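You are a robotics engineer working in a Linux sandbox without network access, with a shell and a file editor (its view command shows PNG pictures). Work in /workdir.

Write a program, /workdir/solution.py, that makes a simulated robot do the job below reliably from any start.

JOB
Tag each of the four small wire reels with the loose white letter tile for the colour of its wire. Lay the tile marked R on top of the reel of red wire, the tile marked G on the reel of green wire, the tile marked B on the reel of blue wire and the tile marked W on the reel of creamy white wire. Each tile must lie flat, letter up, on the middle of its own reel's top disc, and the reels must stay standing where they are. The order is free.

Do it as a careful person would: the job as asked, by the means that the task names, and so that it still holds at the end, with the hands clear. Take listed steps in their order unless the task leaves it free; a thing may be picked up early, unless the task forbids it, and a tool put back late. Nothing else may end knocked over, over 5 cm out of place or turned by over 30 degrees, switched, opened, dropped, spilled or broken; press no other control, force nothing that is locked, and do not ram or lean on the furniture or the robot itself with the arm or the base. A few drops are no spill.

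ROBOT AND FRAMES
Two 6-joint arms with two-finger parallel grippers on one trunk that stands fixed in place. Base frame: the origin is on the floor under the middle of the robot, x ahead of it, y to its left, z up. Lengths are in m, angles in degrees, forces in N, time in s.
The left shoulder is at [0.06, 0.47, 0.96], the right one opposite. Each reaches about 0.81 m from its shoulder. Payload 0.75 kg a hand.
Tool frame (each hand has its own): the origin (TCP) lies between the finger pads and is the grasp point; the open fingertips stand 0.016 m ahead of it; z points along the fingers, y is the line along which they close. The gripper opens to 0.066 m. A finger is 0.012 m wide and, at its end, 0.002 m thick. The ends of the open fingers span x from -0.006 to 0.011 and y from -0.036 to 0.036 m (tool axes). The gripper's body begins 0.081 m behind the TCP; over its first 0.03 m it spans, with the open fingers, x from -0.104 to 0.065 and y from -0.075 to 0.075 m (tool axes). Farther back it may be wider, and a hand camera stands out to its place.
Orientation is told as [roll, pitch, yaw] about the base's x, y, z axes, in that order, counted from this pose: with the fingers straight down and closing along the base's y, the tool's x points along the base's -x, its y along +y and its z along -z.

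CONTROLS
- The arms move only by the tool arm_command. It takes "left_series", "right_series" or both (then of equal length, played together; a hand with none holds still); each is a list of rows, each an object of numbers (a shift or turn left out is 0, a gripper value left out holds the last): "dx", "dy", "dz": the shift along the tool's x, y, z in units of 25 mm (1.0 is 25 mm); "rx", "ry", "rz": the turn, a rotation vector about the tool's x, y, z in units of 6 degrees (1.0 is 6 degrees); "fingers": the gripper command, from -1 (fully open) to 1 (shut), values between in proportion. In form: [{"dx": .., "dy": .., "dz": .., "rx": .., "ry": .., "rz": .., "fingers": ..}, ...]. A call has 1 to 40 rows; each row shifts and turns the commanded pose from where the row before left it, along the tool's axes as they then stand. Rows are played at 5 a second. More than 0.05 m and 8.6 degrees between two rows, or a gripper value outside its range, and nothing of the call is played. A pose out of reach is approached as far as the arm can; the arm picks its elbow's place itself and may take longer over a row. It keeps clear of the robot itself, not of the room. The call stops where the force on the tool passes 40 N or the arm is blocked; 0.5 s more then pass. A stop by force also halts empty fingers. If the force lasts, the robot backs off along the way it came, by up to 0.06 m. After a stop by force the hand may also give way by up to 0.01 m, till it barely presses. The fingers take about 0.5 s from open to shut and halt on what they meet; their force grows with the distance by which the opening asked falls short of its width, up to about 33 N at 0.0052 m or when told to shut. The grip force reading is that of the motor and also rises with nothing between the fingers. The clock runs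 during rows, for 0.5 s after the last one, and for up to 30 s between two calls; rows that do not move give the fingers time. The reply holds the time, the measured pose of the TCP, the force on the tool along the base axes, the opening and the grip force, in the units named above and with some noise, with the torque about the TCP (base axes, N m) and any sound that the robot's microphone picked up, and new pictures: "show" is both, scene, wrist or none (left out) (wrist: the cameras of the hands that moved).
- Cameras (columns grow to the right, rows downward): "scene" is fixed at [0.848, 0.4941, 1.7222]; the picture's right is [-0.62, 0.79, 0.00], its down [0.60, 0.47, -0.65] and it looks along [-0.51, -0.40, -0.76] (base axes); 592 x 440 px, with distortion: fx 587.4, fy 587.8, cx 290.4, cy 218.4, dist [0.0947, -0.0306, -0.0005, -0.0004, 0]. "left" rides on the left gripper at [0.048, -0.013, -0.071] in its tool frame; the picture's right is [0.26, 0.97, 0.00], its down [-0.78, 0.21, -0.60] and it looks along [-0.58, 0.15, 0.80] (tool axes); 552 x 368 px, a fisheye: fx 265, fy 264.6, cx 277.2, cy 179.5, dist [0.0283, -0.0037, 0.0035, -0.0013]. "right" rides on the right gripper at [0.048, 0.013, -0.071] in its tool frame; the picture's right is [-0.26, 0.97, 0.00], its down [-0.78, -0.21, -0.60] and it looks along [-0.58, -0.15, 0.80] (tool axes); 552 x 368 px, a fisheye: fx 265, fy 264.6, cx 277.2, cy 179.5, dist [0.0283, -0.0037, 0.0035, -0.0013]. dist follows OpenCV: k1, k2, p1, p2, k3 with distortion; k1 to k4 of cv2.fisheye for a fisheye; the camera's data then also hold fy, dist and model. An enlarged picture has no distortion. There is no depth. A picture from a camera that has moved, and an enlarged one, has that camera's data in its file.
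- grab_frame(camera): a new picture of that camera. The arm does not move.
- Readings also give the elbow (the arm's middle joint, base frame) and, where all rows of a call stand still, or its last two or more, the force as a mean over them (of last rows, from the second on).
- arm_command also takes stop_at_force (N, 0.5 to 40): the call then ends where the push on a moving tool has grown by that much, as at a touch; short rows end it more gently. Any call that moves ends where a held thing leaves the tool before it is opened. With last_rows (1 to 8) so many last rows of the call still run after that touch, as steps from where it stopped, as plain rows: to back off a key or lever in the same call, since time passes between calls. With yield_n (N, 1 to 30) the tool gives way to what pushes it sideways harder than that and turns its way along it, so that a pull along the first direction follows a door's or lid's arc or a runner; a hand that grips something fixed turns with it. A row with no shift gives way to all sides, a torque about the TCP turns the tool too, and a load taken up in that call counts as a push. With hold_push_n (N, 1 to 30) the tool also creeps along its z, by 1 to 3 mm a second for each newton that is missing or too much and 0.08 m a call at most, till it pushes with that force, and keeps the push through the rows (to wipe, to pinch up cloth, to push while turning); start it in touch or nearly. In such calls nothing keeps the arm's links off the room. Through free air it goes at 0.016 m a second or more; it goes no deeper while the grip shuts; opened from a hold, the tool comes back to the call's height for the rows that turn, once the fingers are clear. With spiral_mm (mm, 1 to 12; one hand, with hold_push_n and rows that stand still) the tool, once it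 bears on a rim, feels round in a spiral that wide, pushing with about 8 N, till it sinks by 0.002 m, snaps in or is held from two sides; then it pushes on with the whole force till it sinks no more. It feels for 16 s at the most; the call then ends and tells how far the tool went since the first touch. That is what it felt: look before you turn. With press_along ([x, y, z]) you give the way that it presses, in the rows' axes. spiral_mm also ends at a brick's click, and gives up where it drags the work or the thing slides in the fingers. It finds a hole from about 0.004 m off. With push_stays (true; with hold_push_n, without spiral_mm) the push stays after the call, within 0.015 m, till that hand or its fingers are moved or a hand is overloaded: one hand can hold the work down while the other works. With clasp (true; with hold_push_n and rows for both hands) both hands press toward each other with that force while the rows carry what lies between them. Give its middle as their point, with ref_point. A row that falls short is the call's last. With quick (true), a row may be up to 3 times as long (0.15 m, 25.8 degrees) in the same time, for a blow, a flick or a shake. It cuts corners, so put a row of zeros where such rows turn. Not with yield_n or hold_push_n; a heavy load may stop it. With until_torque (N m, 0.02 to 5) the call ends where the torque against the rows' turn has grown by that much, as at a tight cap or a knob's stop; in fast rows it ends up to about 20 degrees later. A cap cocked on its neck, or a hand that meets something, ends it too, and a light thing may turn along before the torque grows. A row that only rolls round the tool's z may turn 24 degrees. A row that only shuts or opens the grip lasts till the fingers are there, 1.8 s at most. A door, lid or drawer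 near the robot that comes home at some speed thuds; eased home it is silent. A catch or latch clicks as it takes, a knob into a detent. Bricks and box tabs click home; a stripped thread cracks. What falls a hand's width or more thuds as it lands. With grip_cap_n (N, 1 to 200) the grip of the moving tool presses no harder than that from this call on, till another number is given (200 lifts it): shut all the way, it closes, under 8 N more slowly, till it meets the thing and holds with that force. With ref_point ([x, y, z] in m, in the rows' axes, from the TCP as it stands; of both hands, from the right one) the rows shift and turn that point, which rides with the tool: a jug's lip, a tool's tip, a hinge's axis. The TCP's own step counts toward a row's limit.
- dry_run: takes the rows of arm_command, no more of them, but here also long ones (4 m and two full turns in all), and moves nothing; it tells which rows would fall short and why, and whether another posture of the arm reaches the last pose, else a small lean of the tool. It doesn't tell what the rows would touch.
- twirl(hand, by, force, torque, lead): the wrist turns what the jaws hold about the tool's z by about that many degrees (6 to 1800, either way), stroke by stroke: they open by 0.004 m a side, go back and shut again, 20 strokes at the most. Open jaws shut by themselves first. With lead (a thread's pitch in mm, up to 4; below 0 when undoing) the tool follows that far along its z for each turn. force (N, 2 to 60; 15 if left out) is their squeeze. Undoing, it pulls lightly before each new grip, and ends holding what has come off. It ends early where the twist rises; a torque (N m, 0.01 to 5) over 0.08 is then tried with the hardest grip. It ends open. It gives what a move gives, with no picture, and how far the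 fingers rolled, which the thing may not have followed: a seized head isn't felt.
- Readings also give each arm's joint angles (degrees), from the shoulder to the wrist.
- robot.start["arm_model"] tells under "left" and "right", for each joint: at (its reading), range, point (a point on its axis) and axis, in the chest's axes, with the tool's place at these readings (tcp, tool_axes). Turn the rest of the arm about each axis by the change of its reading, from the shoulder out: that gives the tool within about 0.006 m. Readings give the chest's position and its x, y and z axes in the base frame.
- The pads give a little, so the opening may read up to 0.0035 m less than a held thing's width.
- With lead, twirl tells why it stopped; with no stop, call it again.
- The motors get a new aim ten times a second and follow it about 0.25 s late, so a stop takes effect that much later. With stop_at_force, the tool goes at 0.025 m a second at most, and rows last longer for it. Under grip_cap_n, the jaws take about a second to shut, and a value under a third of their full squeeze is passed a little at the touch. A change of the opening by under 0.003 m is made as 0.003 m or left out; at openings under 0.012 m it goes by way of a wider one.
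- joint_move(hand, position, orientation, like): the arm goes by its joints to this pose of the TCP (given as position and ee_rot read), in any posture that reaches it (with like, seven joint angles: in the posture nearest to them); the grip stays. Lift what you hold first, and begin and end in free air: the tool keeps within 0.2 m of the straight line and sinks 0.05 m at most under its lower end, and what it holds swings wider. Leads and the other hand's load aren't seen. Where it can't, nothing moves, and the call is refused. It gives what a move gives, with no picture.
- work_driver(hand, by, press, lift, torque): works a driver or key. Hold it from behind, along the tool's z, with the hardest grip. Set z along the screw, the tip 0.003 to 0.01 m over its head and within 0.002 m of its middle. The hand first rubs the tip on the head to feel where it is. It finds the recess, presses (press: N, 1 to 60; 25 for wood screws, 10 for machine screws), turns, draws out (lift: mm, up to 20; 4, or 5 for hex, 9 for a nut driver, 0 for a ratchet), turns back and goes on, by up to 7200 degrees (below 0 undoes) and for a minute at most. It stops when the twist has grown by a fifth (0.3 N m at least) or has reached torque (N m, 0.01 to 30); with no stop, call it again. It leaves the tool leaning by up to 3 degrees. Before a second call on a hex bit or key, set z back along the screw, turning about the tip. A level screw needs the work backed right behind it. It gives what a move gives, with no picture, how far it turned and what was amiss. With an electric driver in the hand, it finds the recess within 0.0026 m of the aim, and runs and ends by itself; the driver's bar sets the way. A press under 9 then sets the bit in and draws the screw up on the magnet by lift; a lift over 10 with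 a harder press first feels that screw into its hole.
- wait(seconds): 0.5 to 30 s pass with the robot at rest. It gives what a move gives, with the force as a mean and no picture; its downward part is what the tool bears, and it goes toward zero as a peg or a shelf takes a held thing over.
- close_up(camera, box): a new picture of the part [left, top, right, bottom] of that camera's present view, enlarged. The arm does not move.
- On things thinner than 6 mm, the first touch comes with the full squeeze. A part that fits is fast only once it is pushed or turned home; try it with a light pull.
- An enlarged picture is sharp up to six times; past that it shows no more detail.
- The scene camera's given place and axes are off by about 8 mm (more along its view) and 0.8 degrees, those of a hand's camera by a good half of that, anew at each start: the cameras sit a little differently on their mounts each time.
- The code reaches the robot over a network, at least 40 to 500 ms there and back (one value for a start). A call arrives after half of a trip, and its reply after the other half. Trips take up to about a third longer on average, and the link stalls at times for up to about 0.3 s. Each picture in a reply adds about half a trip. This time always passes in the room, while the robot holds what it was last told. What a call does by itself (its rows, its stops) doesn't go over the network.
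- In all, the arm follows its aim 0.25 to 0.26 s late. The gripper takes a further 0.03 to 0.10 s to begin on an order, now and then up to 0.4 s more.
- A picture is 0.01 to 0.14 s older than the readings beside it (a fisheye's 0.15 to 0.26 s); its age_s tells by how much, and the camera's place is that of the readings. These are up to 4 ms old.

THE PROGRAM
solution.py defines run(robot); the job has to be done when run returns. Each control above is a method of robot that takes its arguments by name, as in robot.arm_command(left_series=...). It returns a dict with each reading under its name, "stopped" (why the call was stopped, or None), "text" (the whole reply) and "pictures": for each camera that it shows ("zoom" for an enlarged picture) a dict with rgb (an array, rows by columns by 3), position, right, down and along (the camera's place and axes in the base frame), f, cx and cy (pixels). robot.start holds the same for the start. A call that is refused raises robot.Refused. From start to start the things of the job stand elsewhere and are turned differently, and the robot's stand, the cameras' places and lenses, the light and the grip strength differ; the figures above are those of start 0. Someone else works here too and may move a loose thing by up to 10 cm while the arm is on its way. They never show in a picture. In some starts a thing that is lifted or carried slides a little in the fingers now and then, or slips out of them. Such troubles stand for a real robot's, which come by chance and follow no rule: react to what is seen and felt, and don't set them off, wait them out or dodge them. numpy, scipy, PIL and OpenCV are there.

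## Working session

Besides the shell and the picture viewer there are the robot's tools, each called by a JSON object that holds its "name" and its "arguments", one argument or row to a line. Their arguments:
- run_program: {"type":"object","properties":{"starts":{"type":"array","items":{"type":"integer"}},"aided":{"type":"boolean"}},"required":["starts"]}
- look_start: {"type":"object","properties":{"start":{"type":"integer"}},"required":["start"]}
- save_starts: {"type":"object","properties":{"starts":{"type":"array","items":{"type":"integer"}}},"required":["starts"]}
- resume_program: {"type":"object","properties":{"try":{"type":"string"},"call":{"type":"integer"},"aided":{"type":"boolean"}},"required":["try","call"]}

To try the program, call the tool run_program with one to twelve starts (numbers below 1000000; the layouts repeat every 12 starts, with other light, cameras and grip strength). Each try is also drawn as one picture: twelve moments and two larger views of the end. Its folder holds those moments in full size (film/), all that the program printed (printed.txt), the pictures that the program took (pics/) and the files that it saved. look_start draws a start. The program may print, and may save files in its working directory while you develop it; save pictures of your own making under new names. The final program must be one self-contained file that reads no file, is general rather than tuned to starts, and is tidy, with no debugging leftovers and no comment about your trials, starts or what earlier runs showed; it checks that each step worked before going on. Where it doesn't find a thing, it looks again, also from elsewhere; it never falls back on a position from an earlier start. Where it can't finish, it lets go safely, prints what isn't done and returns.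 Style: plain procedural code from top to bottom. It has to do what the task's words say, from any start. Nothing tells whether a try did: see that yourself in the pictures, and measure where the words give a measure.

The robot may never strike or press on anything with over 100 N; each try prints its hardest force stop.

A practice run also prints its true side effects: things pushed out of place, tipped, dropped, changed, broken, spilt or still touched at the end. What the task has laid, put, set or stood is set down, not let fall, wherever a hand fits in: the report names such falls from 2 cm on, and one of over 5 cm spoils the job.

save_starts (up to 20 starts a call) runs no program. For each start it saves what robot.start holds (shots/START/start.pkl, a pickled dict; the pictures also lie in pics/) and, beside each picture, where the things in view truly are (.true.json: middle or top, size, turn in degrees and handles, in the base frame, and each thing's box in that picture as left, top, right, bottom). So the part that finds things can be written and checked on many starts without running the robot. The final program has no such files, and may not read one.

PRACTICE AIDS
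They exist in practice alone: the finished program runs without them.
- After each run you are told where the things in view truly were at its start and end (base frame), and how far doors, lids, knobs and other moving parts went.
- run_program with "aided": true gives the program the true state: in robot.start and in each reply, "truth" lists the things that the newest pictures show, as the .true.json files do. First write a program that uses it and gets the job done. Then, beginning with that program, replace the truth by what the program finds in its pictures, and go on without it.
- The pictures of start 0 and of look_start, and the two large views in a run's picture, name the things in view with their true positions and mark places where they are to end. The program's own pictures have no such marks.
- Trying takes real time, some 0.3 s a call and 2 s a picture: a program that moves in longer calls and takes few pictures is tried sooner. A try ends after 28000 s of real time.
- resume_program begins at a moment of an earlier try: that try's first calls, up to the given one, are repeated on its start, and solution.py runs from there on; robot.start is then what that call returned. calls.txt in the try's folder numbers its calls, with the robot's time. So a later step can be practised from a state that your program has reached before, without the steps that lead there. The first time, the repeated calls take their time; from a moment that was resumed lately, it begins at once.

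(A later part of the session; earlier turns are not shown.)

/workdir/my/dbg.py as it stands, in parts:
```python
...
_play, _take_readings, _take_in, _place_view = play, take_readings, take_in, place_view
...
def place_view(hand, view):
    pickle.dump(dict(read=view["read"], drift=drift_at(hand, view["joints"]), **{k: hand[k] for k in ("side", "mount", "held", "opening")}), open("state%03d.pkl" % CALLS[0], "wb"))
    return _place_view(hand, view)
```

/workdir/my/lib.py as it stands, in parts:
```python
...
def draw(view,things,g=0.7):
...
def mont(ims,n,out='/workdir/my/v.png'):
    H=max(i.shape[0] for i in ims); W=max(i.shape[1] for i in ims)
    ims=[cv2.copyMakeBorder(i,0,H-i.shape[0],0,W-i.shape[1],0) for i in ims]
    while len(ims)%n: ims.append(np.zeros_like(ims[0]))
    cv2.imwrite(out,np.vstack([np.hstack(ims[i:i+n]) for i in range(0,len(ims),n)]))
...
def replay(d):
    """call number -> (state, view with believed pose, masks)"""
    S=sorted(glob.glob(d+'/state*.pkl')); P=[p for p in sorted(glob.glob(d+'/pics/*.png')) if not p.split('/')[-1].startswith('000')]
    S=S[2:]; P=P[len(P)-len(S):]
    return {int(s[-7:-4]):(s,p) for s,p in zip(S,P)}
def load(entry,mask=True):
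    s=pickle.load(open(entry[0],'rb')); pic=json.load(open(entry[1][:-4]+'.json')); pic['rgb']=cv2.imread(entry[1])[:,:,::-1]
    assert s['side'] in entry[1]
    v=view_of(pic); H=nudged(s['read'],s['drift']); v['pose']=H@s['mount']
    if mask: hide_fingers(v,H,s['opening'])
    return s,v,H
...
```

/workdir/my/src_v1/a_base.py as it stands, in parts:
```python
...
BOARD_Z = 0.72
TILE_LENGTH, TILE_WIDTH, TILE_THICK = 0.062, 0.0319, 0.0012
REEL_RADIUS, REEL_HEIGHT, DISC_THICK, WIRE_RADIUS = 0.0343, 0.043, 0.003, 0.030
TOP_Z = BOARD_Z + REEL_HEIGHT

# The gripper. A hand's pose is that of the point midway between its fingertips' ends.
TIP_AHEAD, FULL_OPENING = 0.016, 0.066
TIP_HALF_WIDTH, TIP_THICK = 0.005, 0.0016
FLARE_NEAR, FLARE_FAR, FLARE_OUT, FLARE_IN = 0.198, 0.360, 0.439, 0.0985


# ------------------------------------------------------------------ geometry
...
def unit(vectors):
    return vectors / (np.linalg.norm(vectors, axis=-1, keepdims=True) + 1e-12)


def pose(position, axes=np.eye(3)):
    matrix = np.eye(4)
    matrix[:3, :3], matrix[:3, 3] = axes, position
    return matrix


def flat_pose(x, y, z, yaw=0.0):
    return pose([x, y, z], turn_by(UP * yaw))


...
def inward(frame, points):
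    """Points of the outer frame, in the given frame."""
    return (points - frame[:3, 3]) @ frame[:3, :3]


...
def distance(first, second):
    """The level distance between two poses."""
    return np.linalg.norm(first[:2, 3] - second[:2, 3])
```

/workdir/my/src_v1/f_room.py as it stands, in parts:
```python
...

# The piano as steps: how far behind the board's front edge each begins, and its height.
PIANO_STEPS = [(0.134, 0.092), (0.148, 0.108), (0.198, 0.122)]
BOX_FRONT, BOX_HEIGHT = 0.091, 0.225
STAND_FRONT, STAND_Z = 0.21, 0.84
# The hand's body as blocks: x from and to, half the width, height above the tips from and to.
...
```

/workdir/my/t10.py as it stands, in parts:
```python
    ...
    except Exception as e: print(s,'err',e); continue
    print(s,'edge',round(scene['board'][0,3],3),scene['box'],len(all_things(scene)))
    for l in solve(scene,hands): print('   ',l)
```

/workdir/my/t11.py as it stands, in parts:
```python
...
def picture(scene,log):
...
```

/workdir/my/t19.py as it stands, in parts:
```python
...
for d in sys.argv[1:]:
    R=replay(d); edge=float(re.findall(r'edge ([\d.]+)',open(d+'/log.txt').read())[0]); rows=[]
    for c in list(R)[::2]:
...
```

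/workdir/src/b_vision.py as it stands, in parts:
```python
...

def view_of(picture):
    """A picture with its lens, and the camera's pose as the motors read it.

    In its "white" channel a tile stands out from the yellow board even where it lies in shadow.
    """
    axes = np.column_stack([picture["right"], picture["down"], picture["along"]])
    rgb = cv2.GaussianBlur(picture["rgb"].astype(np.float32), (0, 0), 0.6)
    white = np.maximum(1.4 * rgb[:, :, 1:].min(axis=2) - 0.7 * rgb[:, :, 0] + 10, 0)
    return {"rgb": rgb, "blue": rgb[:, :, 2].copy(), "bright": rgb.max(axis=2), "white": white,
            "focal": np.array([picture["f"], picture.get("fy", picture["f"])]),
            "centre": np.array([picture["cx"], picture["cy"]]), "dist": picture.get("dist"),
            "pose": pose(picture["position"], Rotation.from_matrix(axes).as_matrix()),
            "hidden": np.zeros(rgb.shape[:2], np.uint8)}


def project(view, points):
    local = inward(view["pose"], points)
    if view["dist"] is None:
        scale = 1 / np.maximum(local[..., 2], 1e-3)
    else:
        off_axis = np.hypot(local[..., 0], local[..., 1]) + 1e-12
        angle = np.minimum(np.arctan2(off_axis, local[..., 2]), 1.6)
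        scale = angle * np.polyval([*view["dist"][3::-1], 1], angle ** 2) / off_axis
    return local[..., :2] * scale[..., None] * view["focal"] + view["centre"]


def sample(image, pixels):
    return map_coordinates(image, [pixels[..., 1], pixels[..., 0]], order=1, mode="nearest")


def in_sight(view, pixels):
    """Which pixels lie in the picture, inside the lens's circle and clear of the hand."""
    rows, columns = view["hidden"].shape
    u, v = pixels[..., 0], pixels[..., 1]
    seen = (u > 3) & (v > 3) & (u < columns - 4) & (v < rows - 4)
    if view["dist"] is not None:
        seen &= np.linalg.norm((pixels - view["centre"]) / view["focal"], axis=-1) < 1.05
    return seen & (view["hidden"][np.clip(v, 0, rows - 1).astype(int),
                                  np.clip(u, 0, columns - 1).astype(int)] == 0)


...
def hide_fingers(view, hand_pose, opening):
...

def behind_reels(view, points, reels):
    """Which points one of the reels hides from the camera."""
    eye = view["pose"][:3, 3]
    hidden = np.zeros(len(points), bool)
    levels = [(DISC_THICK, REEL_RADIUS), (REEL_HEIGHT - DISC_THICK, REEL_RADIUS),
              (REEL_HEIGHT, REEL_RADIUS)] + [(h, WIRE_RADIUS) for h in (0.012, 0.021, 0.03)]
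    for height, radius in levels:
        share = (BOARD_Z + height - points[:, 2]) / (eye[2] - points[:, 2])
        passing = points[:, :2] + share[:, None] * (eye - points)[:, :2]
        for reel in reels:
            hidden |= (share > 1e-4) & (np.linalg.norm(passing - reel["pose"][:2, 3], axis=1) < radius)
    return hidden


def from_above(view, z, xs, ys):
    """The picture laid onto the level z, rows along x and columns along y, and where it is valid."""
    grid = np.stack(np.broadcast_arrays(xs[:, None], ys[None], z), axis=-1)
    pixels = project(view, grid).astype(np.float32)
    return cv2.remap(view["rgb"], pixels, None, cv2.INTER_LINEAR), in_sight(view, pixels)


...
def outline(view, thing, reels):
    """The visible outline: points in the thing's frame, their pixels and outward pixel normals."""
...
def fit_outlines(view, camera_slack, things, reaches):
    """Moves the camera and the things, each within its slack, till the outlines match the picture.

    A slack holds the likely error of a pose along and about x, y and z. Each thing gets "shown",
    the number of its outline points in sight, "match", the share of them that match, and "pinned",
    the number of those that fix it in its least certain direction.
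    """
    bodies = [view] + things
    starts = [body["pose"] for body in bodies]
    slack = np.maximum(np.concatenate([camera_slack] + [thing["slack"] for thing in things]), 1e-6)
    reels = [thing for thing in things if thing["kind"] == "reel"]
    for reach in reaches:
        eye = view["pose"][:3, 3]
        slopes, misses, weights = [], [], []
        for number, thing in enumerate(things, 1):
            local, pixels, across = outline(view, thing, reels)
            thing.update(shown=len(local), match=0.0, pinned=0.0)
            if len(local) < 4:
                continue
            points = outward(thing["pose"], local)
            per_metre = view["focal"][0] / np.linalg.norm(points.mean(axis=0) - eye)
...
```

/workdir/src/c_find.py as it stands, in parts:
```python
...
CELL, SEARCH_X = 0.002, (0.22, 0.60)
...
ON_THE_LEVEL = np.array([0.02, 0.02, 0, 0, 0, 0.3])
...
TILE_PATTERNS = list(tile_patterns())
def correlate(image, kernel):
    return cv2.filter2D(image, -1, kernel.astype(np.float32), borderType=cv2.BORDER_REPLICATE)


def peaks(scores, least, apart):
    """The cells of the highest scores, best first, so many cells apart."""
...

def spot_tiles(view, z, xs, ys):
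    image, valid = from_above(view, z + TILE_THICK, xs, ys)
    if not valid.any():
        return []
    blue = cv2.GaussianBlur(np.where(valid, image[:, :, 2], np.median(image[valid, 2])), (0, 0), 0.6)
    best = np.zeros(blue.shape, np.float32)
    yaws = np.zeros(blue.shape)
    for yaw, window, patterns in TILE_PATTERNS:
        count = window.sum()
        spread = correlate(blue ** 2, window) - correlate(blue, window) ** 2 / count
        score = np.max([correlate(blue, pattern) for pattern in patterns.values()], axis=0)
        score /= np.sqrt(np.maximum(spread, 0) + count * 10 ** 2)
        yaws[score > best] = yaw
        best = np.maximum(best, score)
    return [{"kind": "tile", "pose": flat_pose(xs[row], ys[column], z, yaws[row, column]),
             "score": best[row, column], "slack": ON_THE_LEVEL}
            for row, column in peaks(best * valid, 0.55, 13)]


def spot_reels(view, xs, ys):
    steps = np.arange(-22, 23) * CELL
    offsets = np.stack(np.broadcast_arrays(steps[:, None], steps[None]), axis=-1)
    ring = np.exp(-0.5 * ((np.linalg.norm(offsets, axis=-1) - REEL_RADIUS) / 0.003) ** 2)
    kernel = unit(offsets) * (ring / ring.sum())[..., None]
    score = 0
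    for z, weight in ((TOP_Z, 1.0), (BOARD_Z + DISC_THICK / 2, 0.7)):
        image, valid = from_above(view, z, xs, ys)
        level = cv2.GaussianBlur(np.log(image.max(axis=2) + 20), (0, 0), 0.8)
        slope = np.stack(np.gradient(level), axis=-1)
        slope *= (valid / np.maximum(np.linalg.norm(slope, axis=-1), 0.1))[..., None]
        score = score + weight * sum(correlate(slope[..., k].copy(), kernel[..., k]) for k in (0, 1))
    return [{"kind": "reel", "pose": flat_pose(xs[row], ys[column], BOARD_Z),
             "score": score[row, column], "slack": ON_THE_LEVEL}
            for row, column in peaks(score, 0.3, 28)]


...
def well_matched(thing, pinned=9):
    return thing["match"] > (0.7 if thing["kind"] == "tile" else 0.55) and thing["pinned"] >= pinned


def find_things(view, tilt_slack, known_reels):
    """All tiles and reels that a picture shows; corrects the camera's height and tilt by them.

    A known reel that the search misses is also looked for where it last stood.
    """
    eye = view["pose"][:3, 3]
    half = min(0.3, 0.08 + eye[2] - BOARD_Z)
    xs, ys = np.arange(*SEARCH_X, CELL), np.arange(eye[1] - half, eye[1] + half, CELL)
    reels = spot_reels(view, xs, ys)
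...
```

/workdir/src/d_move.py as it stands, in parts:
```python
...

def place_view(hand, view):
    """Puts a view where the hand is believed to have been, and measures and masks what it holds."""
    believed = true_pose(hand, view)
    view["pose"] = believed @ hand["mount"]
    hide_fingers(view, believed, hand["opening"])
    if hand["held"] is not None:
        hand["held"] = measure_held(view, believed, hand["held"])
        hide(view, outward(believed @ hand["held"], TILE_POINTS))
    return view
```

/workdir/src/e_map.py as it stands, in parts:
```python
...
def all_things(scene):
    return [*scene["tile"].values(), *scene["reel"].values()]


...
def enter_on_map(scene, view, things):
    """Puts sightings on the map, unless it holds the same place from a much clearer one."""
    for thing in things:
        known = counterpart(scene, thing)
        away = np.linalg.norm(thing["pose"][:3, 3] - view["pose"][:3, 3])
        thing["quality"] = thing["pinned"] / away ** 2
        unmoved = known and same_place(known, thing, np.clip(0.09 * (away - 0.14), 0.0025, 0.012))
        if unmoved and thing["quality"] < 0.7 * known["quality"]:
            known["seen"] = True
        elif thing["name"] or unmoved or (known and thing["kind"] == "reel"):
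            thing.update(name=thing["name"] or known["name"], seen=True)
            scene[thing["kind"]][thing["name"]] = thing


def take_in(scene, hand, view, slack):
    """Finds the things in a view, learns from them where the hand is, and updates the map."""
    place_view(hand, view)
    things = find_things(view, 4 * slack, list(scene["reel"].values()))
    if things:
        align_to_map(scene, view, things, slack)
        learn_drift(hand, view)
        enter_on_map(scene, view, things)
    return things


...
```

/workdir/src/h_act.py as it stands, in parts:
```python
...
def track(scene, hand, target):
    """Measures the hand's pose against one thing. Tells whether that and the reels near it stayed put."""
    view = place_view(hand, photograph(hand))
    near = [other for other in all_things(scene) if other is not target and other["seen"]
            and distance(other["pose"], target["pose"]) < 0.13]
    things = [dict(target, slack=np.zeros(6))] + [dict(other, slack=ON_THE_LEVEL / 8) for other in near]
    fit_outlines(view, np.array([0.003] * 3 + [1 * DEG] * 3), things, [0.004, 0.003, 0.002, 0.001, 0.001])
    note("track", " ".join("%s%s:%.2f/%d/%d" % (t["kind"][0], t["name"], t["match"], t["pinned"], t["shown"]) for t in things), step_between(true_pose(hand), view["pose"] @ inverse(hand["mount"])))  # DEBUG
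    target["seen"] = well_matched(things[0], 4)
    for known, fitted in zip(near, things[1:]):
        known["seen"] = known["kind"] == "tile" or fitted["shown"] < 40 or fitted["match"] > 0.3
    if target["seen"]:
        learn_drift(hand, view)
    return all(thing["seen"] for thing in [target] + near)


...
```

View /workdir/my/v.png

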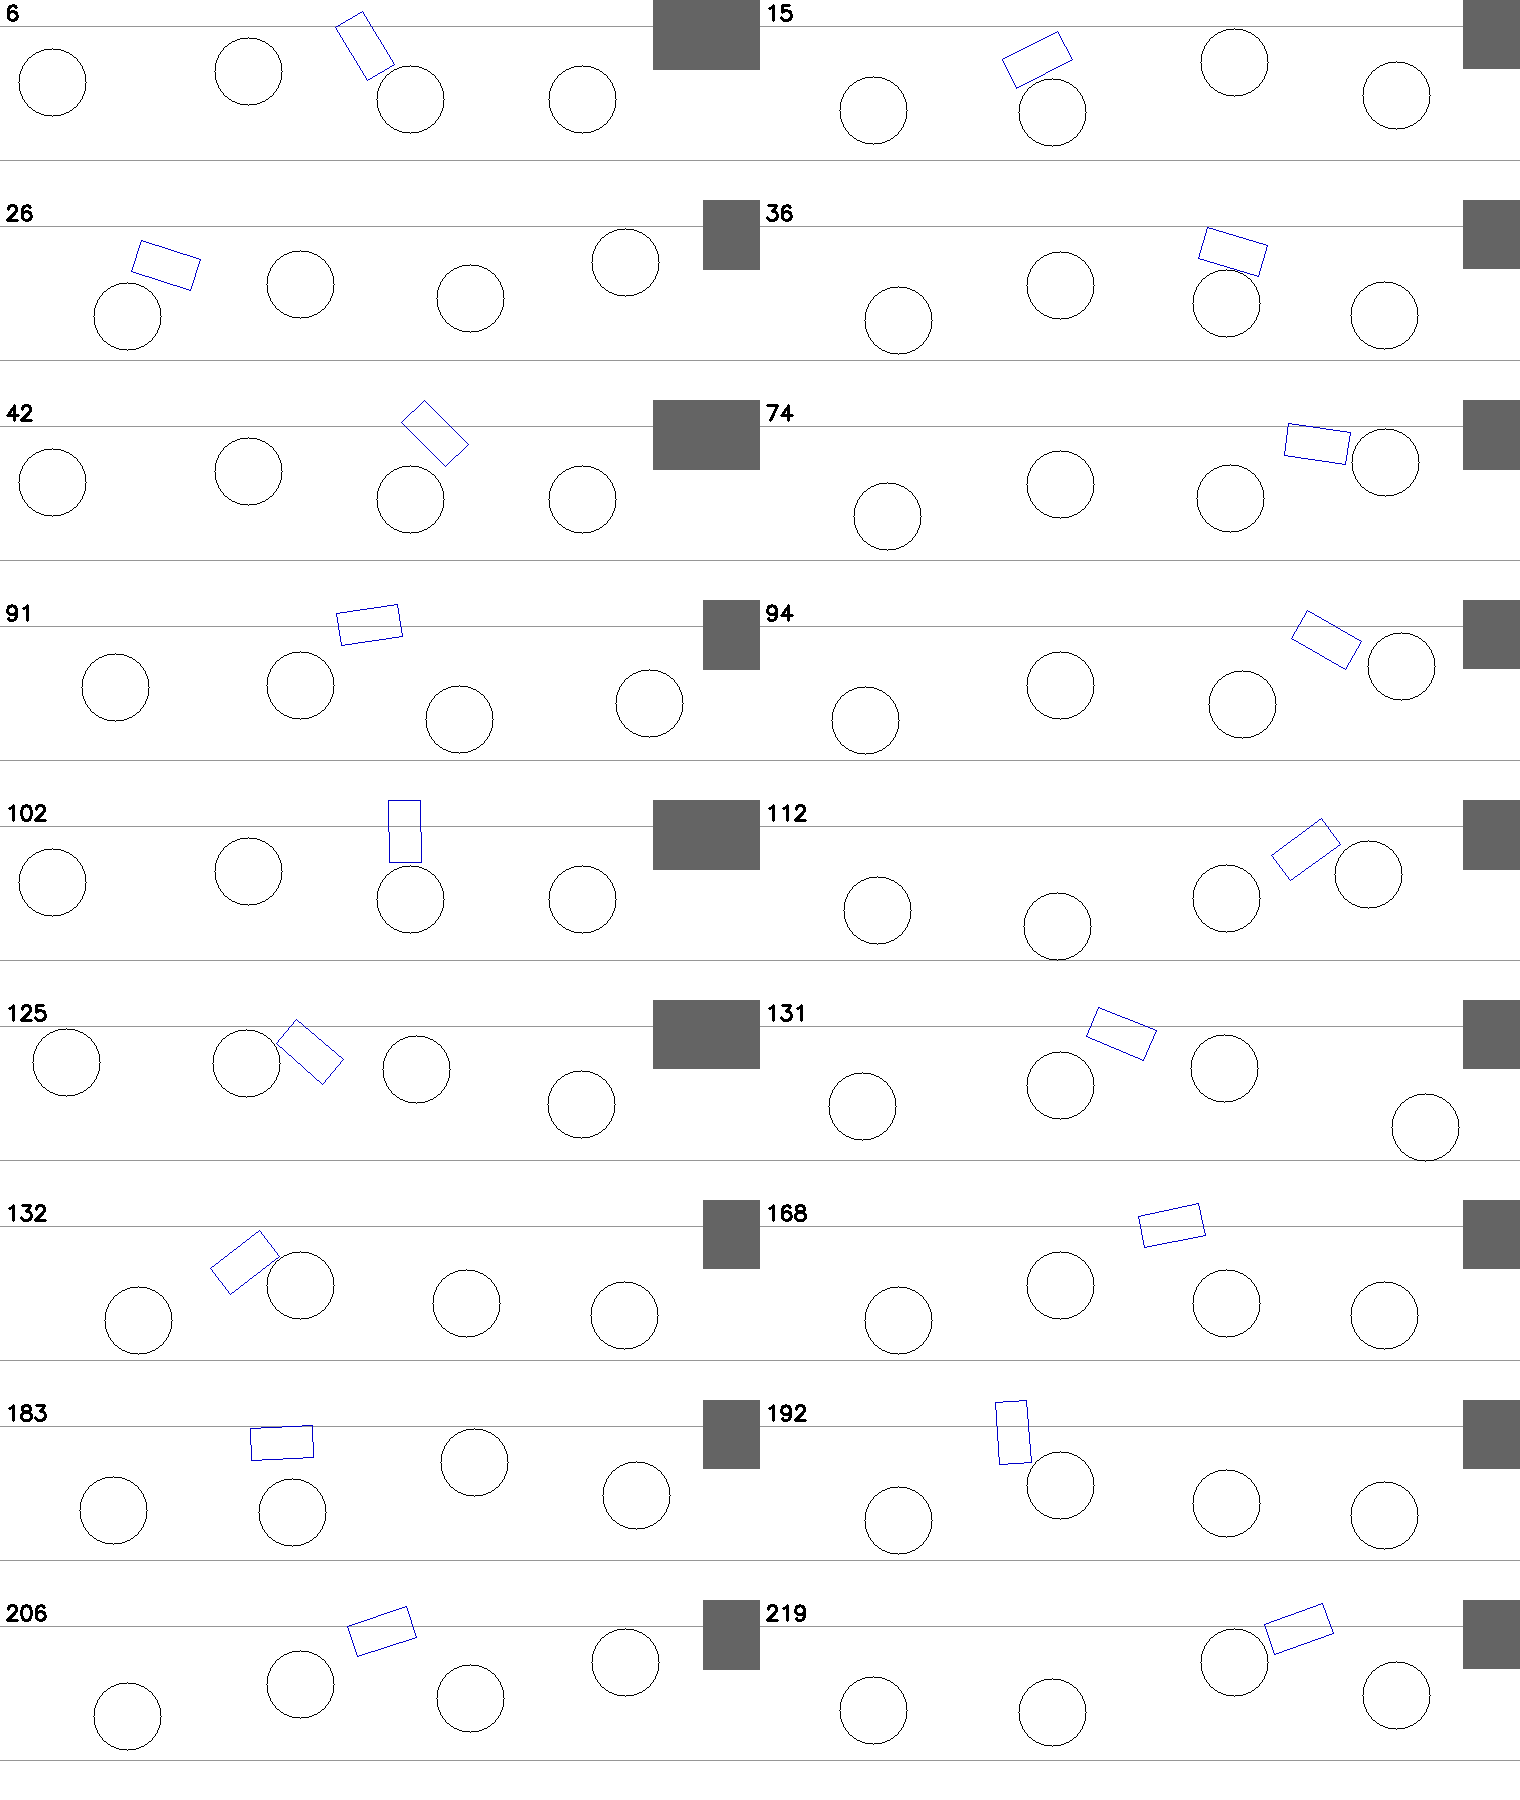

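```bash
cd /workdir; cp -r src my/src_014; python3 - <<'E'
import re
def sub(f,a,b,n=1):
    s=open(f).read(); assert s.count(a)>=1,(f,a); assert n==0 or s.count(a)==n,(f,a,s.count(a)); open(f,'w').write(s.replace(a,b))
# base: furniture constants
sub('src/a_base.py','''TOP_Z = BOARD_Z + REEL_HEIGHT
''','''TOP_Z = BOARD_Z + REEL_HEIGHT

# The furniture, measured back from the board's front edge. The piano stands on feet, with a
# gap beneath it, and rises in steps: where each begins, and its height.
PIANO_FRONT, PIANO_GAP = 0.134, 0.022
PIANO_STEPS = [(PIANO_FRONT, 0.092), (0.148, 0.108), (0.198, 0.122)]
BOX_FRONT, BOX_HEIGHT = 0.091, 0.225
''')
sub('src/f_room.py','''# The piano as steps: how far behind the board's front edge each begins, and its height.
PIANO_STEPS = [(0.134, 0.092), (0.148, 0.108), (0.198, 0.122)]
BOX_FRONT, BOX_HEIGHT = 0.091, 0.225
STAND_FRONT''','''# The robot's own stand.
STAND_FRONT''')
sub('src/b_vision.py','''"hidden": np.zeros(rgb.shape[:2], np.uint8)}''','''"hidden": np.zeros(rgb.shape[:2], np.uint8), "board": None}''')
sub('src/b_vision.py','''def behind_reels(view, points, reels):
    """Which points one of the reels hides from the camera."""
    eye = view["pose"][:3, 3]
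    hidden = np.zeros(len(points), bool)
    levels = [(DISC_THICK, REEL_RADIUS), (REEL_HEIGHT - DISC_THICK, REEL_RADIUS),
              (REEL_HEIGHT, REEL_RADIUS)] + [(h, WIRE_RADIUS) for h in (0.012, 0.021, 0.03)]
    for height, radius in levels:
        share = (BOARD_Z + height - points[:, 2]) / (eye[2] - points[:, 2])
        passing = points[:, :2] + share[:, None] * (eye - points)[:, :2]
        for reel in reels:
            hidden |= (share > 1e-4) & (np.linalg.norm(passing - reel["pose"][:2, 3], axis=1) < radius)
    return hidden
''','''def screened(view, points, reels):
    """Which points the piano or one of the reels hides from the camera."""
    eye = view["pose"][:3, 3]

    def passing(height):
        share = (BOARD_Z + height - points[..., 2]) / (eye[2] - points[..., 2])
        return points + np.maximum(share, 0)[..., None] * (eye - points), share > 1e-4

    hidden = np.zeros(points.shape[:-1], bool)
    if view["board"] is not None:
        hidden |= inward(view["board"], passing(PIANO_GAP)[0])[..., 0] > PIANO_FRONT
    levels = [(DISC_THICK, REEL_RADIUS), (REEL_HEIGHT - DISC_THICK, REEL_RADIUS),
              (REEL_HEIGHT, REEL_RADIUS)] + [(h, WIRE_RADIUS) for h in (0.012, 0.021, 0.03)]
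    for height, radius in levels:
        crossing, below = passing(height)
        for reel in reels:
            hidden |= below & (np.linalg.norm(crossing[..., :2] - reel["pose"][:2, 3], axis=-1) < radius)
    return hidden
''')
sub('src/b_vision.py','''def from_above(view, z, xs, ys):''','''def from_above(view, z, xs, ys, reels=()):''')
sub('src/b_vision.py','''    return cv2.remap(view["rgb"], pixels, None, cv2.INTER_LINEAR), in_sight(view, pixels)''','''    return (cv2.remap(view["rgb"], pixels, None, cv2.INTER_LINEAR),
            in_sight(view, pixels) & ~screened(view, grid, reels))''')
sub('src/b_vision.py','behind_reels(','screened(',0)
sub('src/c_find.py','behind_reels(','screened(',0)
sub('src/d_move.py','''def place_view(hand, view):''','''def place_view(scene, hand, view):''')
sub('src/d_move.py','''    view["pose"] = believed @ hand["mount"]
    hide_fingers(view, believed''','''    view.update(pose=believed @ hand["mount"], board=scene["board"])
    hide_fingers(view, believed''')
sub('src/e_map.py','place_view(hand, view)','place_view(scene, hand, view)')
sub('src/h_act.py','place_view(hand, photo','place_view(scene, hand, photo')
sub('my/dbg.py','def place_view(hand, view):','def place_view(scene, hand, view):')
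sub('my/dbg.py','return _place_view(hand, view)','return _place_view(scene, hand, view)')
E
cat > my/t21.py <<'E'
import sys; sys.path.insert(0,'/workdir/my')
from lib import *
d='runs/014_start116'; R=replay(d); G=dict(kind='tile',pose=flat_pose(.468,.057,BOARD_Z))
reels=[dict(kind='reel',name=n,pose=flat_pose(x,y,BOARD_Z)) for n,x,y in (('W',.383,.3),('B',.413,.117),('G',.392,-.044),('R',.381,-.226))]
ims=[]; n=[0,0,0]
for c in R:
    if c<202: continue
    s,v,H=load(R[c]); 
    if s['held'] is not None: continue
    v['board']=flat_pose(.336,0,BOARD_Z); l=outline(v,G,reels)[0]
    if len(l)<25 or abs(v['pose'][1,3]-.057)>.2: continue
    res=[]
    for b in (None,v['board']):
        w=dict(v,board=b); eye=w['pose'][:3,3]
        S=[t['score'] for t in spot_tiles(w,BOARD_Z,np.arange(*SEARCH_X,CELL),np.arange(-.1,.2,CELL)) if distance(t['pose'],G['pose'])<.012]
        T=find_things(w,.02,reels); g=[(t['name'],round(t['match'],2),int(t['pinned'])) for t in T if t['kind']=='tile' and distance(t['pose'],G['pose'])<.012]
        res.append((np.round(S,2).tolist(),g))
    print(c,s['side'],eye.round(2),len(l),res); ims.append(draw(w,T)); cv2.putText(ims[-1],str(c),(5,15),0,.5,(0,255,255))
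mont(ims[:12],3)
E
python3 my/t21.py
```

```text
202 left [0.3  0.03 0.83] 96 [([0.6100000143051147], [('G', 0.93, 28)]), ([0.6100000143051147], [('G', 0.93, 28)])]
208 left [0.27 0.03 0.9 ] 77 [([], []), ([], [])]
210 left [0.27 0.03 0.94] 71 [([], []), ([], [])]
212 left [0.27 0.   0.98] 68 [([], []), ([], [])]
214 left [0.27 0.08 0.98] 68 [([], []), ([], [])]
216 left [0.33 0.   0.98] 63 [([], []), ([0.5799999833106995], [('G', 1.0, 17)])]
218 left [0.33 0.08 0.98] 63 [([], []), ([0.5899999737739563], [('G', 1.0, 17)])]
223 right [ 0.33 -0.04  0.98] 27 [([], []), ([], [])]
228 left [0.33 0.15 0.98] 31 [([], []), ([], [])]
233 right [ 0.33 -0.11  0.98] 46 [([], []), ([], [])]
238 left [0.33 0.22 0.98] 39 [([], []), ([], [])]
269 right [ 0.33 -0.14  0.85] 40 [([], []), ([], [])]
271 right [ 0.33 -0.13  0.83] 39 [([], []), ([], [])]
273 right [ 0.34 -0.13  0.82] 27 [([], []), ([], [])]
329 left [0.31 0.11 0.95] 30 [([], []), ([], [])]
331 left [0.27 0.03 0.94] 71 [([], [('G', 0.96, 31)]), ([], [])]
337 left [0.34 0.04 0.85] 77 [([], []), ([], [])]
339 left [0.36 0.04 0.95] 62 [([], []), ([0.5799999833106995], [('G', 1.0, 17)])]
341 left [0.33 0.07 0.98] 62 [([], []), ([0.5600000023841858], [('G', 0.95, 17)])]
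343 left [0.33 0.01 0.97] 63 [([], []), ([], [('G', 1.0, 17)])]
345 left [0.27 0.08 0.98] 68 [([], []), ([], [])]
347 left [0.27 0.   0.97] 68 [([], []), ([], [])]
349 left [0.33 0.14 0.98] 35 [([], []), ([], [])]
352 right [ 0.33 -0.04  0.98] 25 [([], []), ([], [])]
361 left [0.33 0.21 0.98] 41 [([], []), ([], [])]
364 right [ 0.33 -0.11  0.98] 47 [([], []), ([], [])]
403 left [0.31 0.1  0.94] 29 [([], []), ([], [])]
405 left [0.36 0.04 0.95] 62 [([], []), ([0.5799999833106995], [('G', 1.0, 17)])]
407 left [0.33 0.07 0.98] 63 [([], []), ([0.5899999737739563], [('G', 0.89, 17)])]
409 left [0.33 0.01 0.97] 63 [([], []), ([], [('G', 1.0, 17)])]
411 left [0.31 0.1  0.95] 36 [([], []), ([], [])]
413 left [0.27 0.07 0.98] 68 [([], []), ([], [])]
415 left [0.27 0.01 0.97] 68 [([], []), ([], [])]
417 left [0.33 0.14 0.98] 37 [([], []), ([], [])]
420 right [ 0.33 -0.04  0.98] 26 [([], []), ([], [])]
431 left [0.33 0.21 0.98] 40 [([], []), ([], [])]
434 right [ 0.33 -0.11  0.98] 47 [([], []), ([], [])]
```

View /workdir/my/v.png

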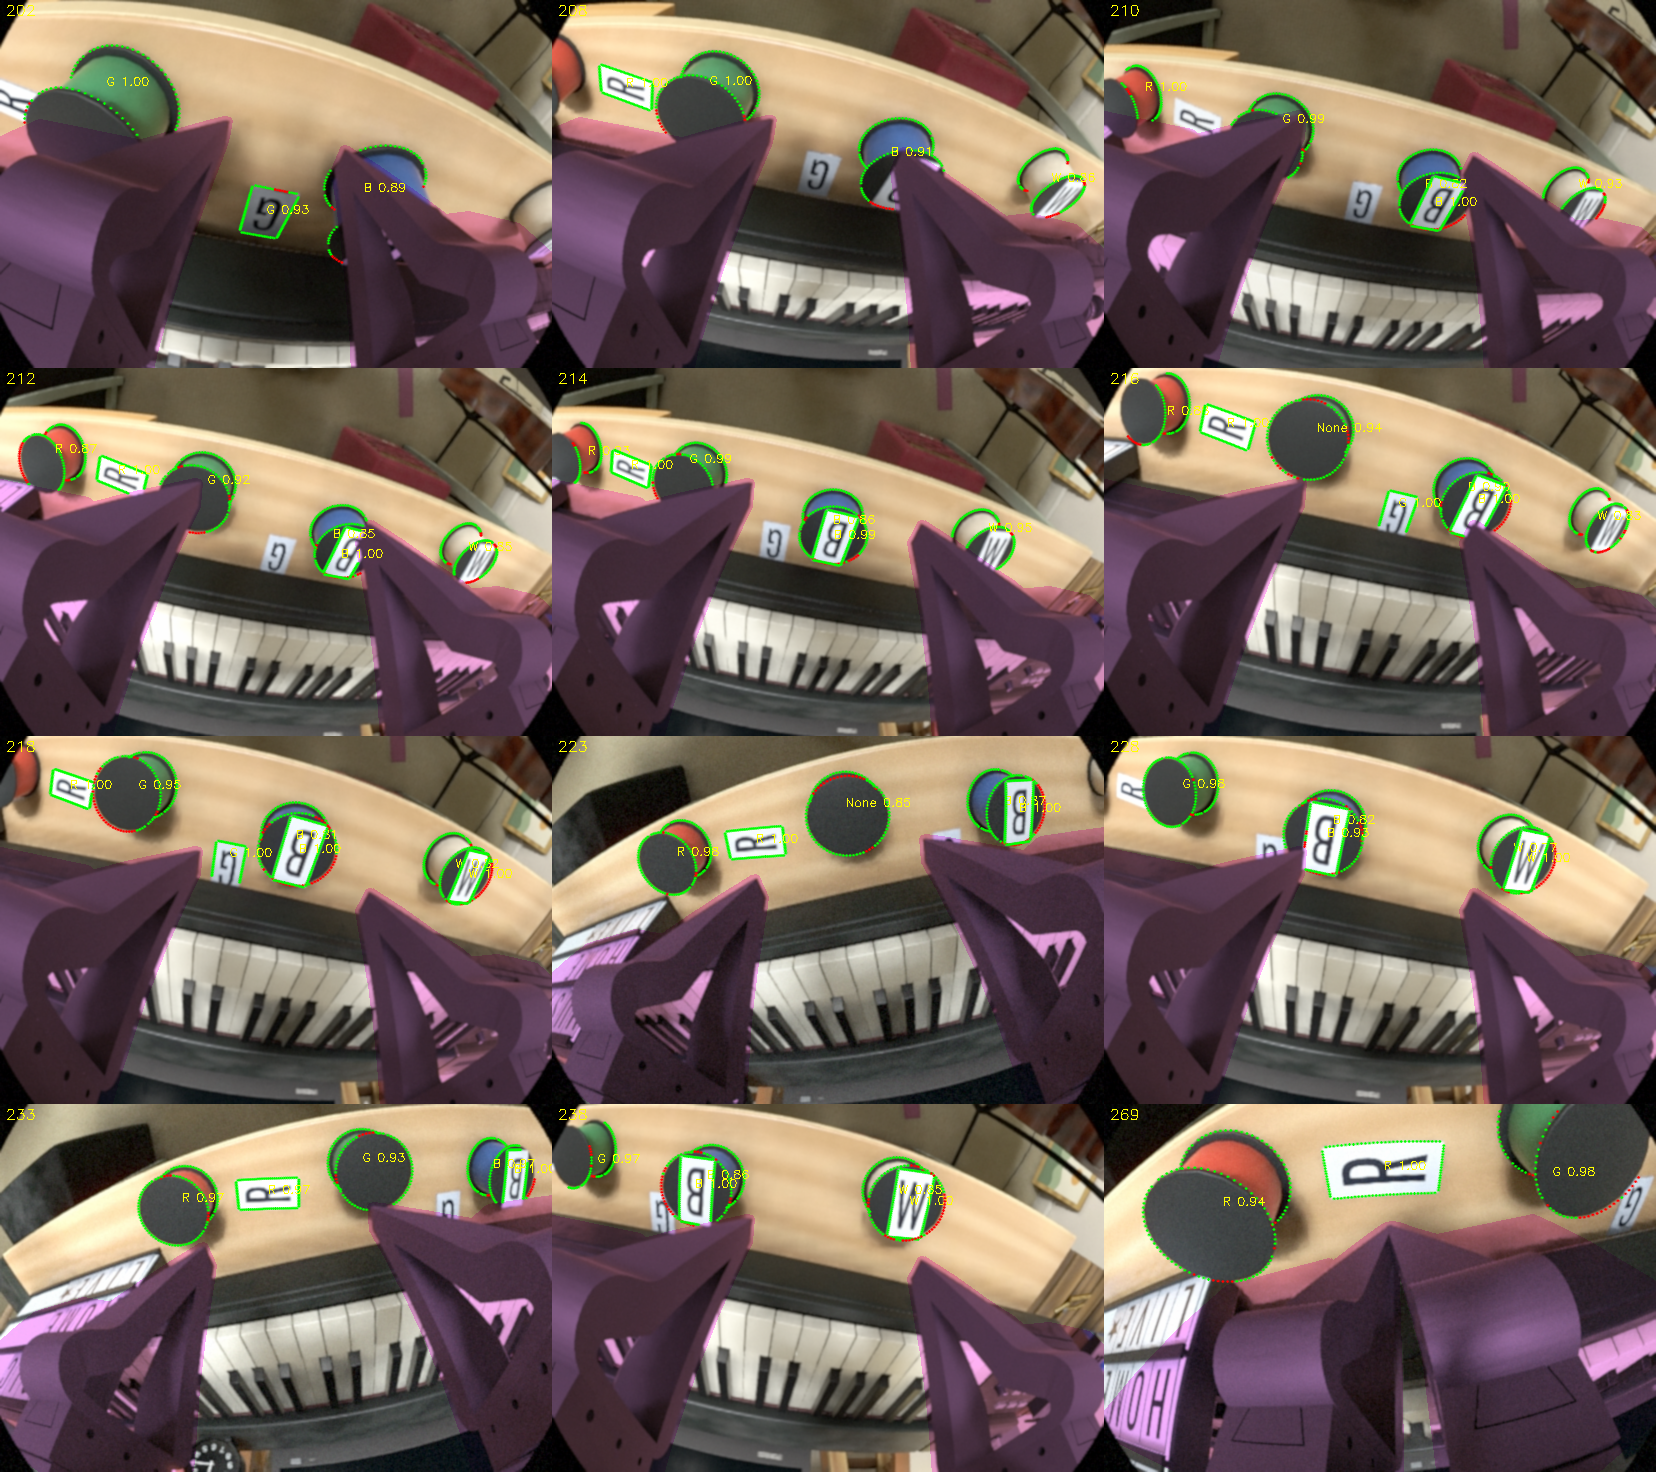

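```bash
cd /workdir; cat > my/t22.py <<'E'
import sys; sys.path.insert(0,'/workdir/my')
from lib import *
import re
def chan(name,im):
    r,g,b=im[...,0],im[...,1],im[...,2]; white=np.maximum(1.4*np.minimum(g,b)-.7*r+10,0)
    if name=='blue': return b,10
    if name=='white': return white,7
    if name=='logwhite': return np.log(white+20),.07
    if name=='w2': return np.maximum(1.4*np.minimum(g,b)-.5*r+10,0),8
    if name=='logw2': return np.log(np.maximum(1.4*np.minimum(g,b)-.5*r+10,0)+20),.07
def score(im,valid,name):
    I,eps=chan(name,im); I=np.where(valid,I,0).astype(np.float32); V=valid.astype(np.float32)
    fill=cv2.GaussianBlur(I,(0,0),10)/(cv2.GaussianBlur(V,(0,0),10)+1e-4)
    I=cv2.GaussianBlur(np.where(valid,I,fill).astype(np.float32),(0,0),.6); best=np.zeros(I.shape,np.float32)
    for yaw,window,patterns in TILE_PATTERNS:
        n=window.sum(); spread=correlate(I**2,window)-correlate(I,window)**2/n
        best=np.maximum(best,np.max([correlate(I,p) for p in patterns.values()],axis=0)/np.sqrt(np.maximum(spread,0)+n*eps**2))
    return best*valid
names=['blue','white','logwhite','w2','logw2']; res={n:([],[],[]) for n in names}
for d in sys.argv[1:]:
    R=replay(d); log=open(d+'/log.txt').read().splitlines(); edge=float(re.findall(r'edge ([\d.]+)','\n'.join(log))[0])
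    looks=[int(l.split()[0][1:]) for l in log if l.split()[1]=='look']; looks=[c for c in looks if c in R and c>20]
    for c in (looks if '116' in d else looks[::2]):
        s,v,H=load(R[c])
        if s['held'] is not None: continue
        v['board']=flat_pose(edge,0,BOARD_Z); T=find_things(v,.02,[]); eye=v['pose'][:3,3]
        reels=[t for t in T if t['kind']=='reel']; tiles=[t for t in T if t['kind']=='tile']; hard=None
        if '116' in d and c>=202:
            hard=dict(kind='tile',pose=flat_pose(.468,.057,BOARD_Z)); tiles=[t for t in tiles if distance(t['pose'],hard['pose'])>.02]
            if len(outline(v,hard,reels)[0])<55 or abs(eye[1]-.057)>.15: continue
        half=min(.3,.08+eye[2]-BOARD_Z); xs,ys=np.arange(*SEARCH_X,CELL),np.arange(eye[1]-half,eye[1]+half,CELL)
        im,valid=from_above(v,BOARD_Z+TILE_THICK,xs,ys,reels)
        for n in names:
            S=score(im,valid,n)
            for t in tiles+[hard]*bool(hard):
                if t['pose'][2,3]>.75: continue
                m=np.hypot(xs[:,None]-t['pose'][0,3],ys[None]-t['pose'][1,3])
                if (m<.008).any(): res[n][t is hard].append(S[m<.008].max())
                S=S*(m>.03)
            res[n][2].append(sum(1 for _ in peaks(S,.5,13)))
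for n in names: print(n,'easy',len(res[n][0]),np.percentile(res[n][0],[0,5,25,50]).round(2),'hard',len(res[n][1]),np.percentile(res[n][1] or [0],[0,25,50,100]).round(2),'others>.5 per picture',np.mean(res[n][2]).round(2))
E
export OMP_NUM_THREADS=1; python3 my/t22.py runs/014_start116 runs/014_start10[89] runs/014_start11[0-2] > my/o1.txt & python3 my/t22.py runs/013_start10[0-7] runs/014_start11[3479] > my/o2.txt; wait; cat my/o1.txt my/o2.txt
```

```text
blue easy 69 [0.57 0.67 0.81 0.88] hard 18 [0.48 0.57 0.67 0.7 ] others>.5 per picture 0.16
white easy 69 [0.61 0.66 0.75 0.81] hard 18 [0.55 0.59 0.62 0.66] others>.5 per picture 0.12
logwhite easy 69 [0.56 0.6  0.71 0.77] hard 18 [0.48 0.54 0.56 0.6 ] others>.5 per picture 0.11
w2 easy 69 [0.62 0.69 0.79 0.86] hard 18 [0.53 0.59 0.65 0.68] others>.5 per picture 0.15
logw2 easy 69 [0.6  0.68 0.79 0.85] hard 18 [0.52 0.57 0.62 0.65] others>.5 per picture 0.13
blue easy 81 [0.57 0.71 0.79 0.86] hard 0 [0. 0. 0. 0.] others>.5 per picture 0.17
white easy 81 [0.6  0.67 0.74 0.8 ] hard 0 [0. 0. 0. 0.] others>.5 per picture 0.17
logwhite easy 81 [0.53 0.62 0.68 0.76] hard 0 [0. 0. 0. 0.] others>.5 per picture 0.11
w2 easy 81 [0.63 0.71 0.79 0.84] hard 0 [0. 0. 0. 0.] others>.5 per picture 0.17
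logw2 easy 81 [0.6  0.69 0.76 0.83] hard 0 [0. 0. 0. 0.] others>.5 per picture 0.16
```

```bash
cd /workdir; cat > my/sub.py <<'E'
def sub(f,a,b,n=1):
    s=open(f).read(); assert s.count(a)>=1,(f,a); assert n==0 or s.count(a)==n,(f,a,s.count(a)); open(f,'w').write(s.replace(a,b))
def cut(f,a,b,new):
    s=open(f).read(); i=s.index(a); j=s.index(b,i+1) if b else len(s); open(f,'w').write(s[:i]+new+s[j:])
E
python3 - <<'E'
exec(open('my/sub.py').read())
cut('src/b_vision.py','def view_of(picture):','def project(','''def whiteness(rgb):
    """A channel in which a tile stands out from the yellow board, even where it lies in shadow."""
    return np.maximum(1.4 * rgb[:, :, 1:].min(axis=2) - 0.7 * rgb[:, :, 0] + 10, 0)


def view_of(picture):
    """A picture with its lens, and the camera's pose as the motors read it."""
    axes = np.column_stack([picture["right"], picture["down"], picture["along"]])
    rgb = cv2.GaussianBlur(picture["rgb"].astype(np.float32), (0, 0), 0.6)
    return {"rgb": rgb, "blue": rgb[:, :, 2].copy(), "bright": rgb.max(axis=2), "white": whiteness(rgb),
            "focal": np.array([picture["f"], picture["fy"]]),
            "centre": np.array([picture["cx"], picture["cy"]]), "dist": picture["dist"],
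            "pose": pose(picture["position"], Rotation.from_matrix(axes).as_matrix()),
            "hidden": np.zeros(rgb.shape[:2], np.uint8), "board": None}


''')
cut('src/b_vision.py','def project(','def sample(','''def project(view, points):
    """The pixels at which the fisheye shows these points."""
    local = inward(view["pose"], points)
    off_axis = np.hypot(local[..., 0], local[..., 1]) + 1e-12
    angle = np.minimum(np.arctan2(off_axis, local[..., 2]), 1.6)
    scale = angle * np.polyval([*view["dist"][3::-1], 1], angle ** 2) / off_axis
    return local[..., :2] * scale[..., None] * view["focal"] + view["centre"]


''')
sub('src/b_vision.py','''    if view["dist"] is not None:
        seen &= np.linalg''','''    seen &= np.linalg''')
cut('src/c_find.py','def spot_tiles(','def spot_reels(','''def spot_tiles(view, z, xs, ys, reels):
    image, valid = from_above(view, z + TILE_THICK, xs, ys, reels)
    white, weight = whiteness(image) * valid, valid.astype(np.float32)
    around = cv2.GaussianBlur(white, (0, 0), 10) / (cv2.GaussianBlur(weight, (0, 0), 10) + 1e-4)
    white = cv2.GaussianBlur(np.where(valid, white, around), (0, 0), 0.6)
    best = np.zeros(white.shape, np.float32)
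    yaws = np.zeros(white.shape)
    for yaw, window, patterns in TILE_PATTERNS:
        count = window.sum()
        spread = correlate(white ** 2, window) - correlate(white, window) ** 2 / count
        score = np.max([correlate(white, pattern) for pattern in patterns.values()], axis=0)
        score /= np.sqrt(np.maximum(spread, 0) + count * 7 ** 2)
        yaws[score > best] = yaw
        best = np.maximum(best, score)
    return [{"kind": "tile", "pose": flat_pose(xs[row], ys[column], z, yaws[row, column]),
             "score": best[row, column], "slack": ON_THE_LEVEL}
            for row, column in peaks(best * valid, 0.45, 13)]


''')
cut('src/c_find.py','def find_things(','    reels = [thing for thing in things if thing["kind"] == "reel"]\n    for thing in things:\n        thing["name"]','''def coincide(first, second, eye):
    """Whether two sightings can only be one and the same thing."""
    if first["kind"] != second["kind"]:
        return False
    if first["kind"] == "reel":
        return distance(first["pose"], second["pose"]) < 1.8 * REEL_RADIUS
    return np.linalg.norm(np.cross(unit(first["pose"][:3, 3] - eye), second["pose"][:3, 3] - eye)) < 0.015


def find_things(view, tilt_slack, known):
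    """All tiles and reels that a picture shows; corrects the camera's height and tilt by them.

    A known thing that the search misses is also looked for where it last was.
    """
    eye = view["pose"][:3, 3]
    half = min(0.3, 0.08 + eye[2] - BOARD_Z)
    xs, ys = np.arange(*SEARCH_X, CELL), np.arange(eye[1] - half, eye[1] + half, CELL)
    reels, known_reels = spot_reels(view, xs, ys), [thing for thing in known if thing["kind"] == "reel"]
    tiles = spot_tiles(view, BOARD_Z, xs, ys, known_reels)
    tiles += [tile for tile in spot_tiles(view, TOP_Z, xs, ys, [])
              if any(distance(tile["pose"], reel["pose"]) < REEL_RADIUS for reel in reels + known_reels)]
    rounds = [(reels + sorted(tiles, key=lambda tile: -tile["score"]), [0.006, 0.005, 0.004, 0.003, 0.002, 0.001]),
              ([dict(thing, slack=ON_THE_LEVEL / 5) for thing in known], [0.005, 0.003, 0.002, 0.001]),
              ([], [0.001])]
    things = []
    for guesses, reaches in rounds:
        for guess in guesses:
            if not any(coincide(guess, thing, eye) for thing in things):
                things.append(guess)
        fit_outlines(view, np.array([0, 0, tilt_slack / 4, tilt_slack, tilt_slack, 0]), things, reaches)
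        things = [thing for thing in things if well_matched(thing)]
''')
sub('src/e_map.py','list(scene["reel"].values()))','all_things(scene))')
sub('src/e_map.py','''        elif thing["name"] or unmoved or (known and thing["kind"] == "reel"):''','''        elif thing["name"] or known:''')
E
python3 -c "
import json,pickle
s=pickle.load(open('/workdir/shots/0/start.pkl','rb')); print({k:(v if k!='rgb' else 0) for k,v in s['pictures']['left'].items()})"
sed -i 's/np.arange(-.1,.2,CELL))/np.arange(-.1,.2,CELL),reels)/; s/for b in (None,v\[.board.\])/for b in (v["board"],)/' my/t21.py; python3 my/t21.py
```

```text
{'position': array([0.3276, 0.1712, 0.9979]), 'right': array([-0.2564,  0.9665,  0.0064]), 'down': array([0.7774, 0.2022, 0.5957]), 'along': array([ 0.5745,  0.1577, -0.8032]), 'f': 265.0, 'cx': 277.2, 'cy': 179.5, 'fy': 264.6, 'dist': array([ 0.0283, -0.0037,  0.0035, -0.0013]), 'model': 'fisheye', 'age_s': 0.211, 'rgb': 0}
202 left [0.3  0.03 0.83] 96 [([0.6800000071525574], [('G', 0.93, 28)])]
208 left [0.27 0.03 0.9 ] 77 [([0.5600000023841858], [(None, 1.0, 17)])]
210 left [0.27 0.03 0.94] 71 [([0.5899999737739563], [('G', 1.0, 17)])]
212 left [0.27 0.   0.98] 68 [([0.5899999737739563], [('G', 1.0, 17)])]
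214 left [0.27 0.08 0.98] 68 [([0.5899999737739563], [('G', 1.0, 18)])]
216 left [0.33 0.   0.98] 63 [([0.6200000047683716], [('G', 1.0, 17)])]
218 left [0.33 0.08 0.98] 63 [([0.6299999952316284], [('G', 1.0, 17)])]
223 right [ 0.33 -0.04  0.98] 27 [([], [])]
228 left [0.33 0.15 0.98] 31 [([], [])]
233 right [ 0.33 -0.11  0.98] 46 [([], [])]
238 left [0.33 0.22 0.98] 39 [([0.47999998927116394], [('G', 1.0, 9)])]
269 right [ 0.33 -0.14  0.85] 40 [([0.44999998807907104], [])]
271 right [ 0.33 -0.13  0.83] 39 [([], [])]
273 right [ 0.34 -0.13  0.82] 27 [([], [])]
329 left [0.31 0.11 0.95] 30 [([], [])]
331 left [0.27 0.03 0.94] 71 [([0.5699999928474426], [('G', 1.0, 17)])]
337 left [0.34 0.04 0.85] 77 [([0.6000000238418579], [('G', 1.0, 17)])]
339 left [0.36 0.04 0.95] 62 [([0.6100000143051147], [('G', 1.0, 17)])]
341 left [0.33 0.07 0.98] 62 [([0.6100000143051147], [('G', 0.95, 17)])]
343 left [0.33 0.01 0.97] 63 [([0.6000000238418579], [('G', 1.0, 17)])]
345 left [0.27 0.08 0.98] 68 [([0.6499999761581421], [('G', 0.9, 18)])]
347 left [0.27 0.   0.97] 68 [([0.5600000023841858], [('G', 1.0, 17)])]
349 left [0.33 0.14 0.98] 35 [([], [])]
352 right [ 0.33 -0.04  0.98] 25 [([], [])]
361 left [0.33 0.21 0.98] 41 [([0.49000000953674316], [('G', 1.0, 9)])]
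364 right [ 0.33 -0.11  0.98] 47 [([0.5], [(None, 1.0, 18)])]
403 left [0.31 0.1  0.94] 29 [([], [])]
405 left [0.36 0.04 0.95] 62 [([0.6200000047683716], [('G', 1.0, 17)])]
407 left [0.33 0.07 0.98] 63 [([0.6399999856948853], [('G', 0.89, 17)])]
409 left [0.33 0.01 0.97] 63 [([0.5899999737739563], [('G', 1.0, 17)])]
411 left [0.31 0.1  0.95] 36 [([0.5899999737739563], [('G', 0.97, 10)])]
413 left [0.27 0.07 0.98] 68 [([0.5899999737739563], [('G', 1.0, 18)])]
415 left [0.27 0.01 0.97] 68 [([0.5600000023841858], [('G', 1.0, 17)])]
417 left [0.33 0.14 0.98] 37 [([], [])]
420 right [ 0.33 -0.04  0.98] 26 [([], [])]
431 left [0.33 0.21 0.98] 40 [([0.5], [('G', 1.0, 9)])]
434 right [ 0.33 -0.11  0.98] 47 [([0.5099999904632568], [(None, 1.0, 18)])]
```

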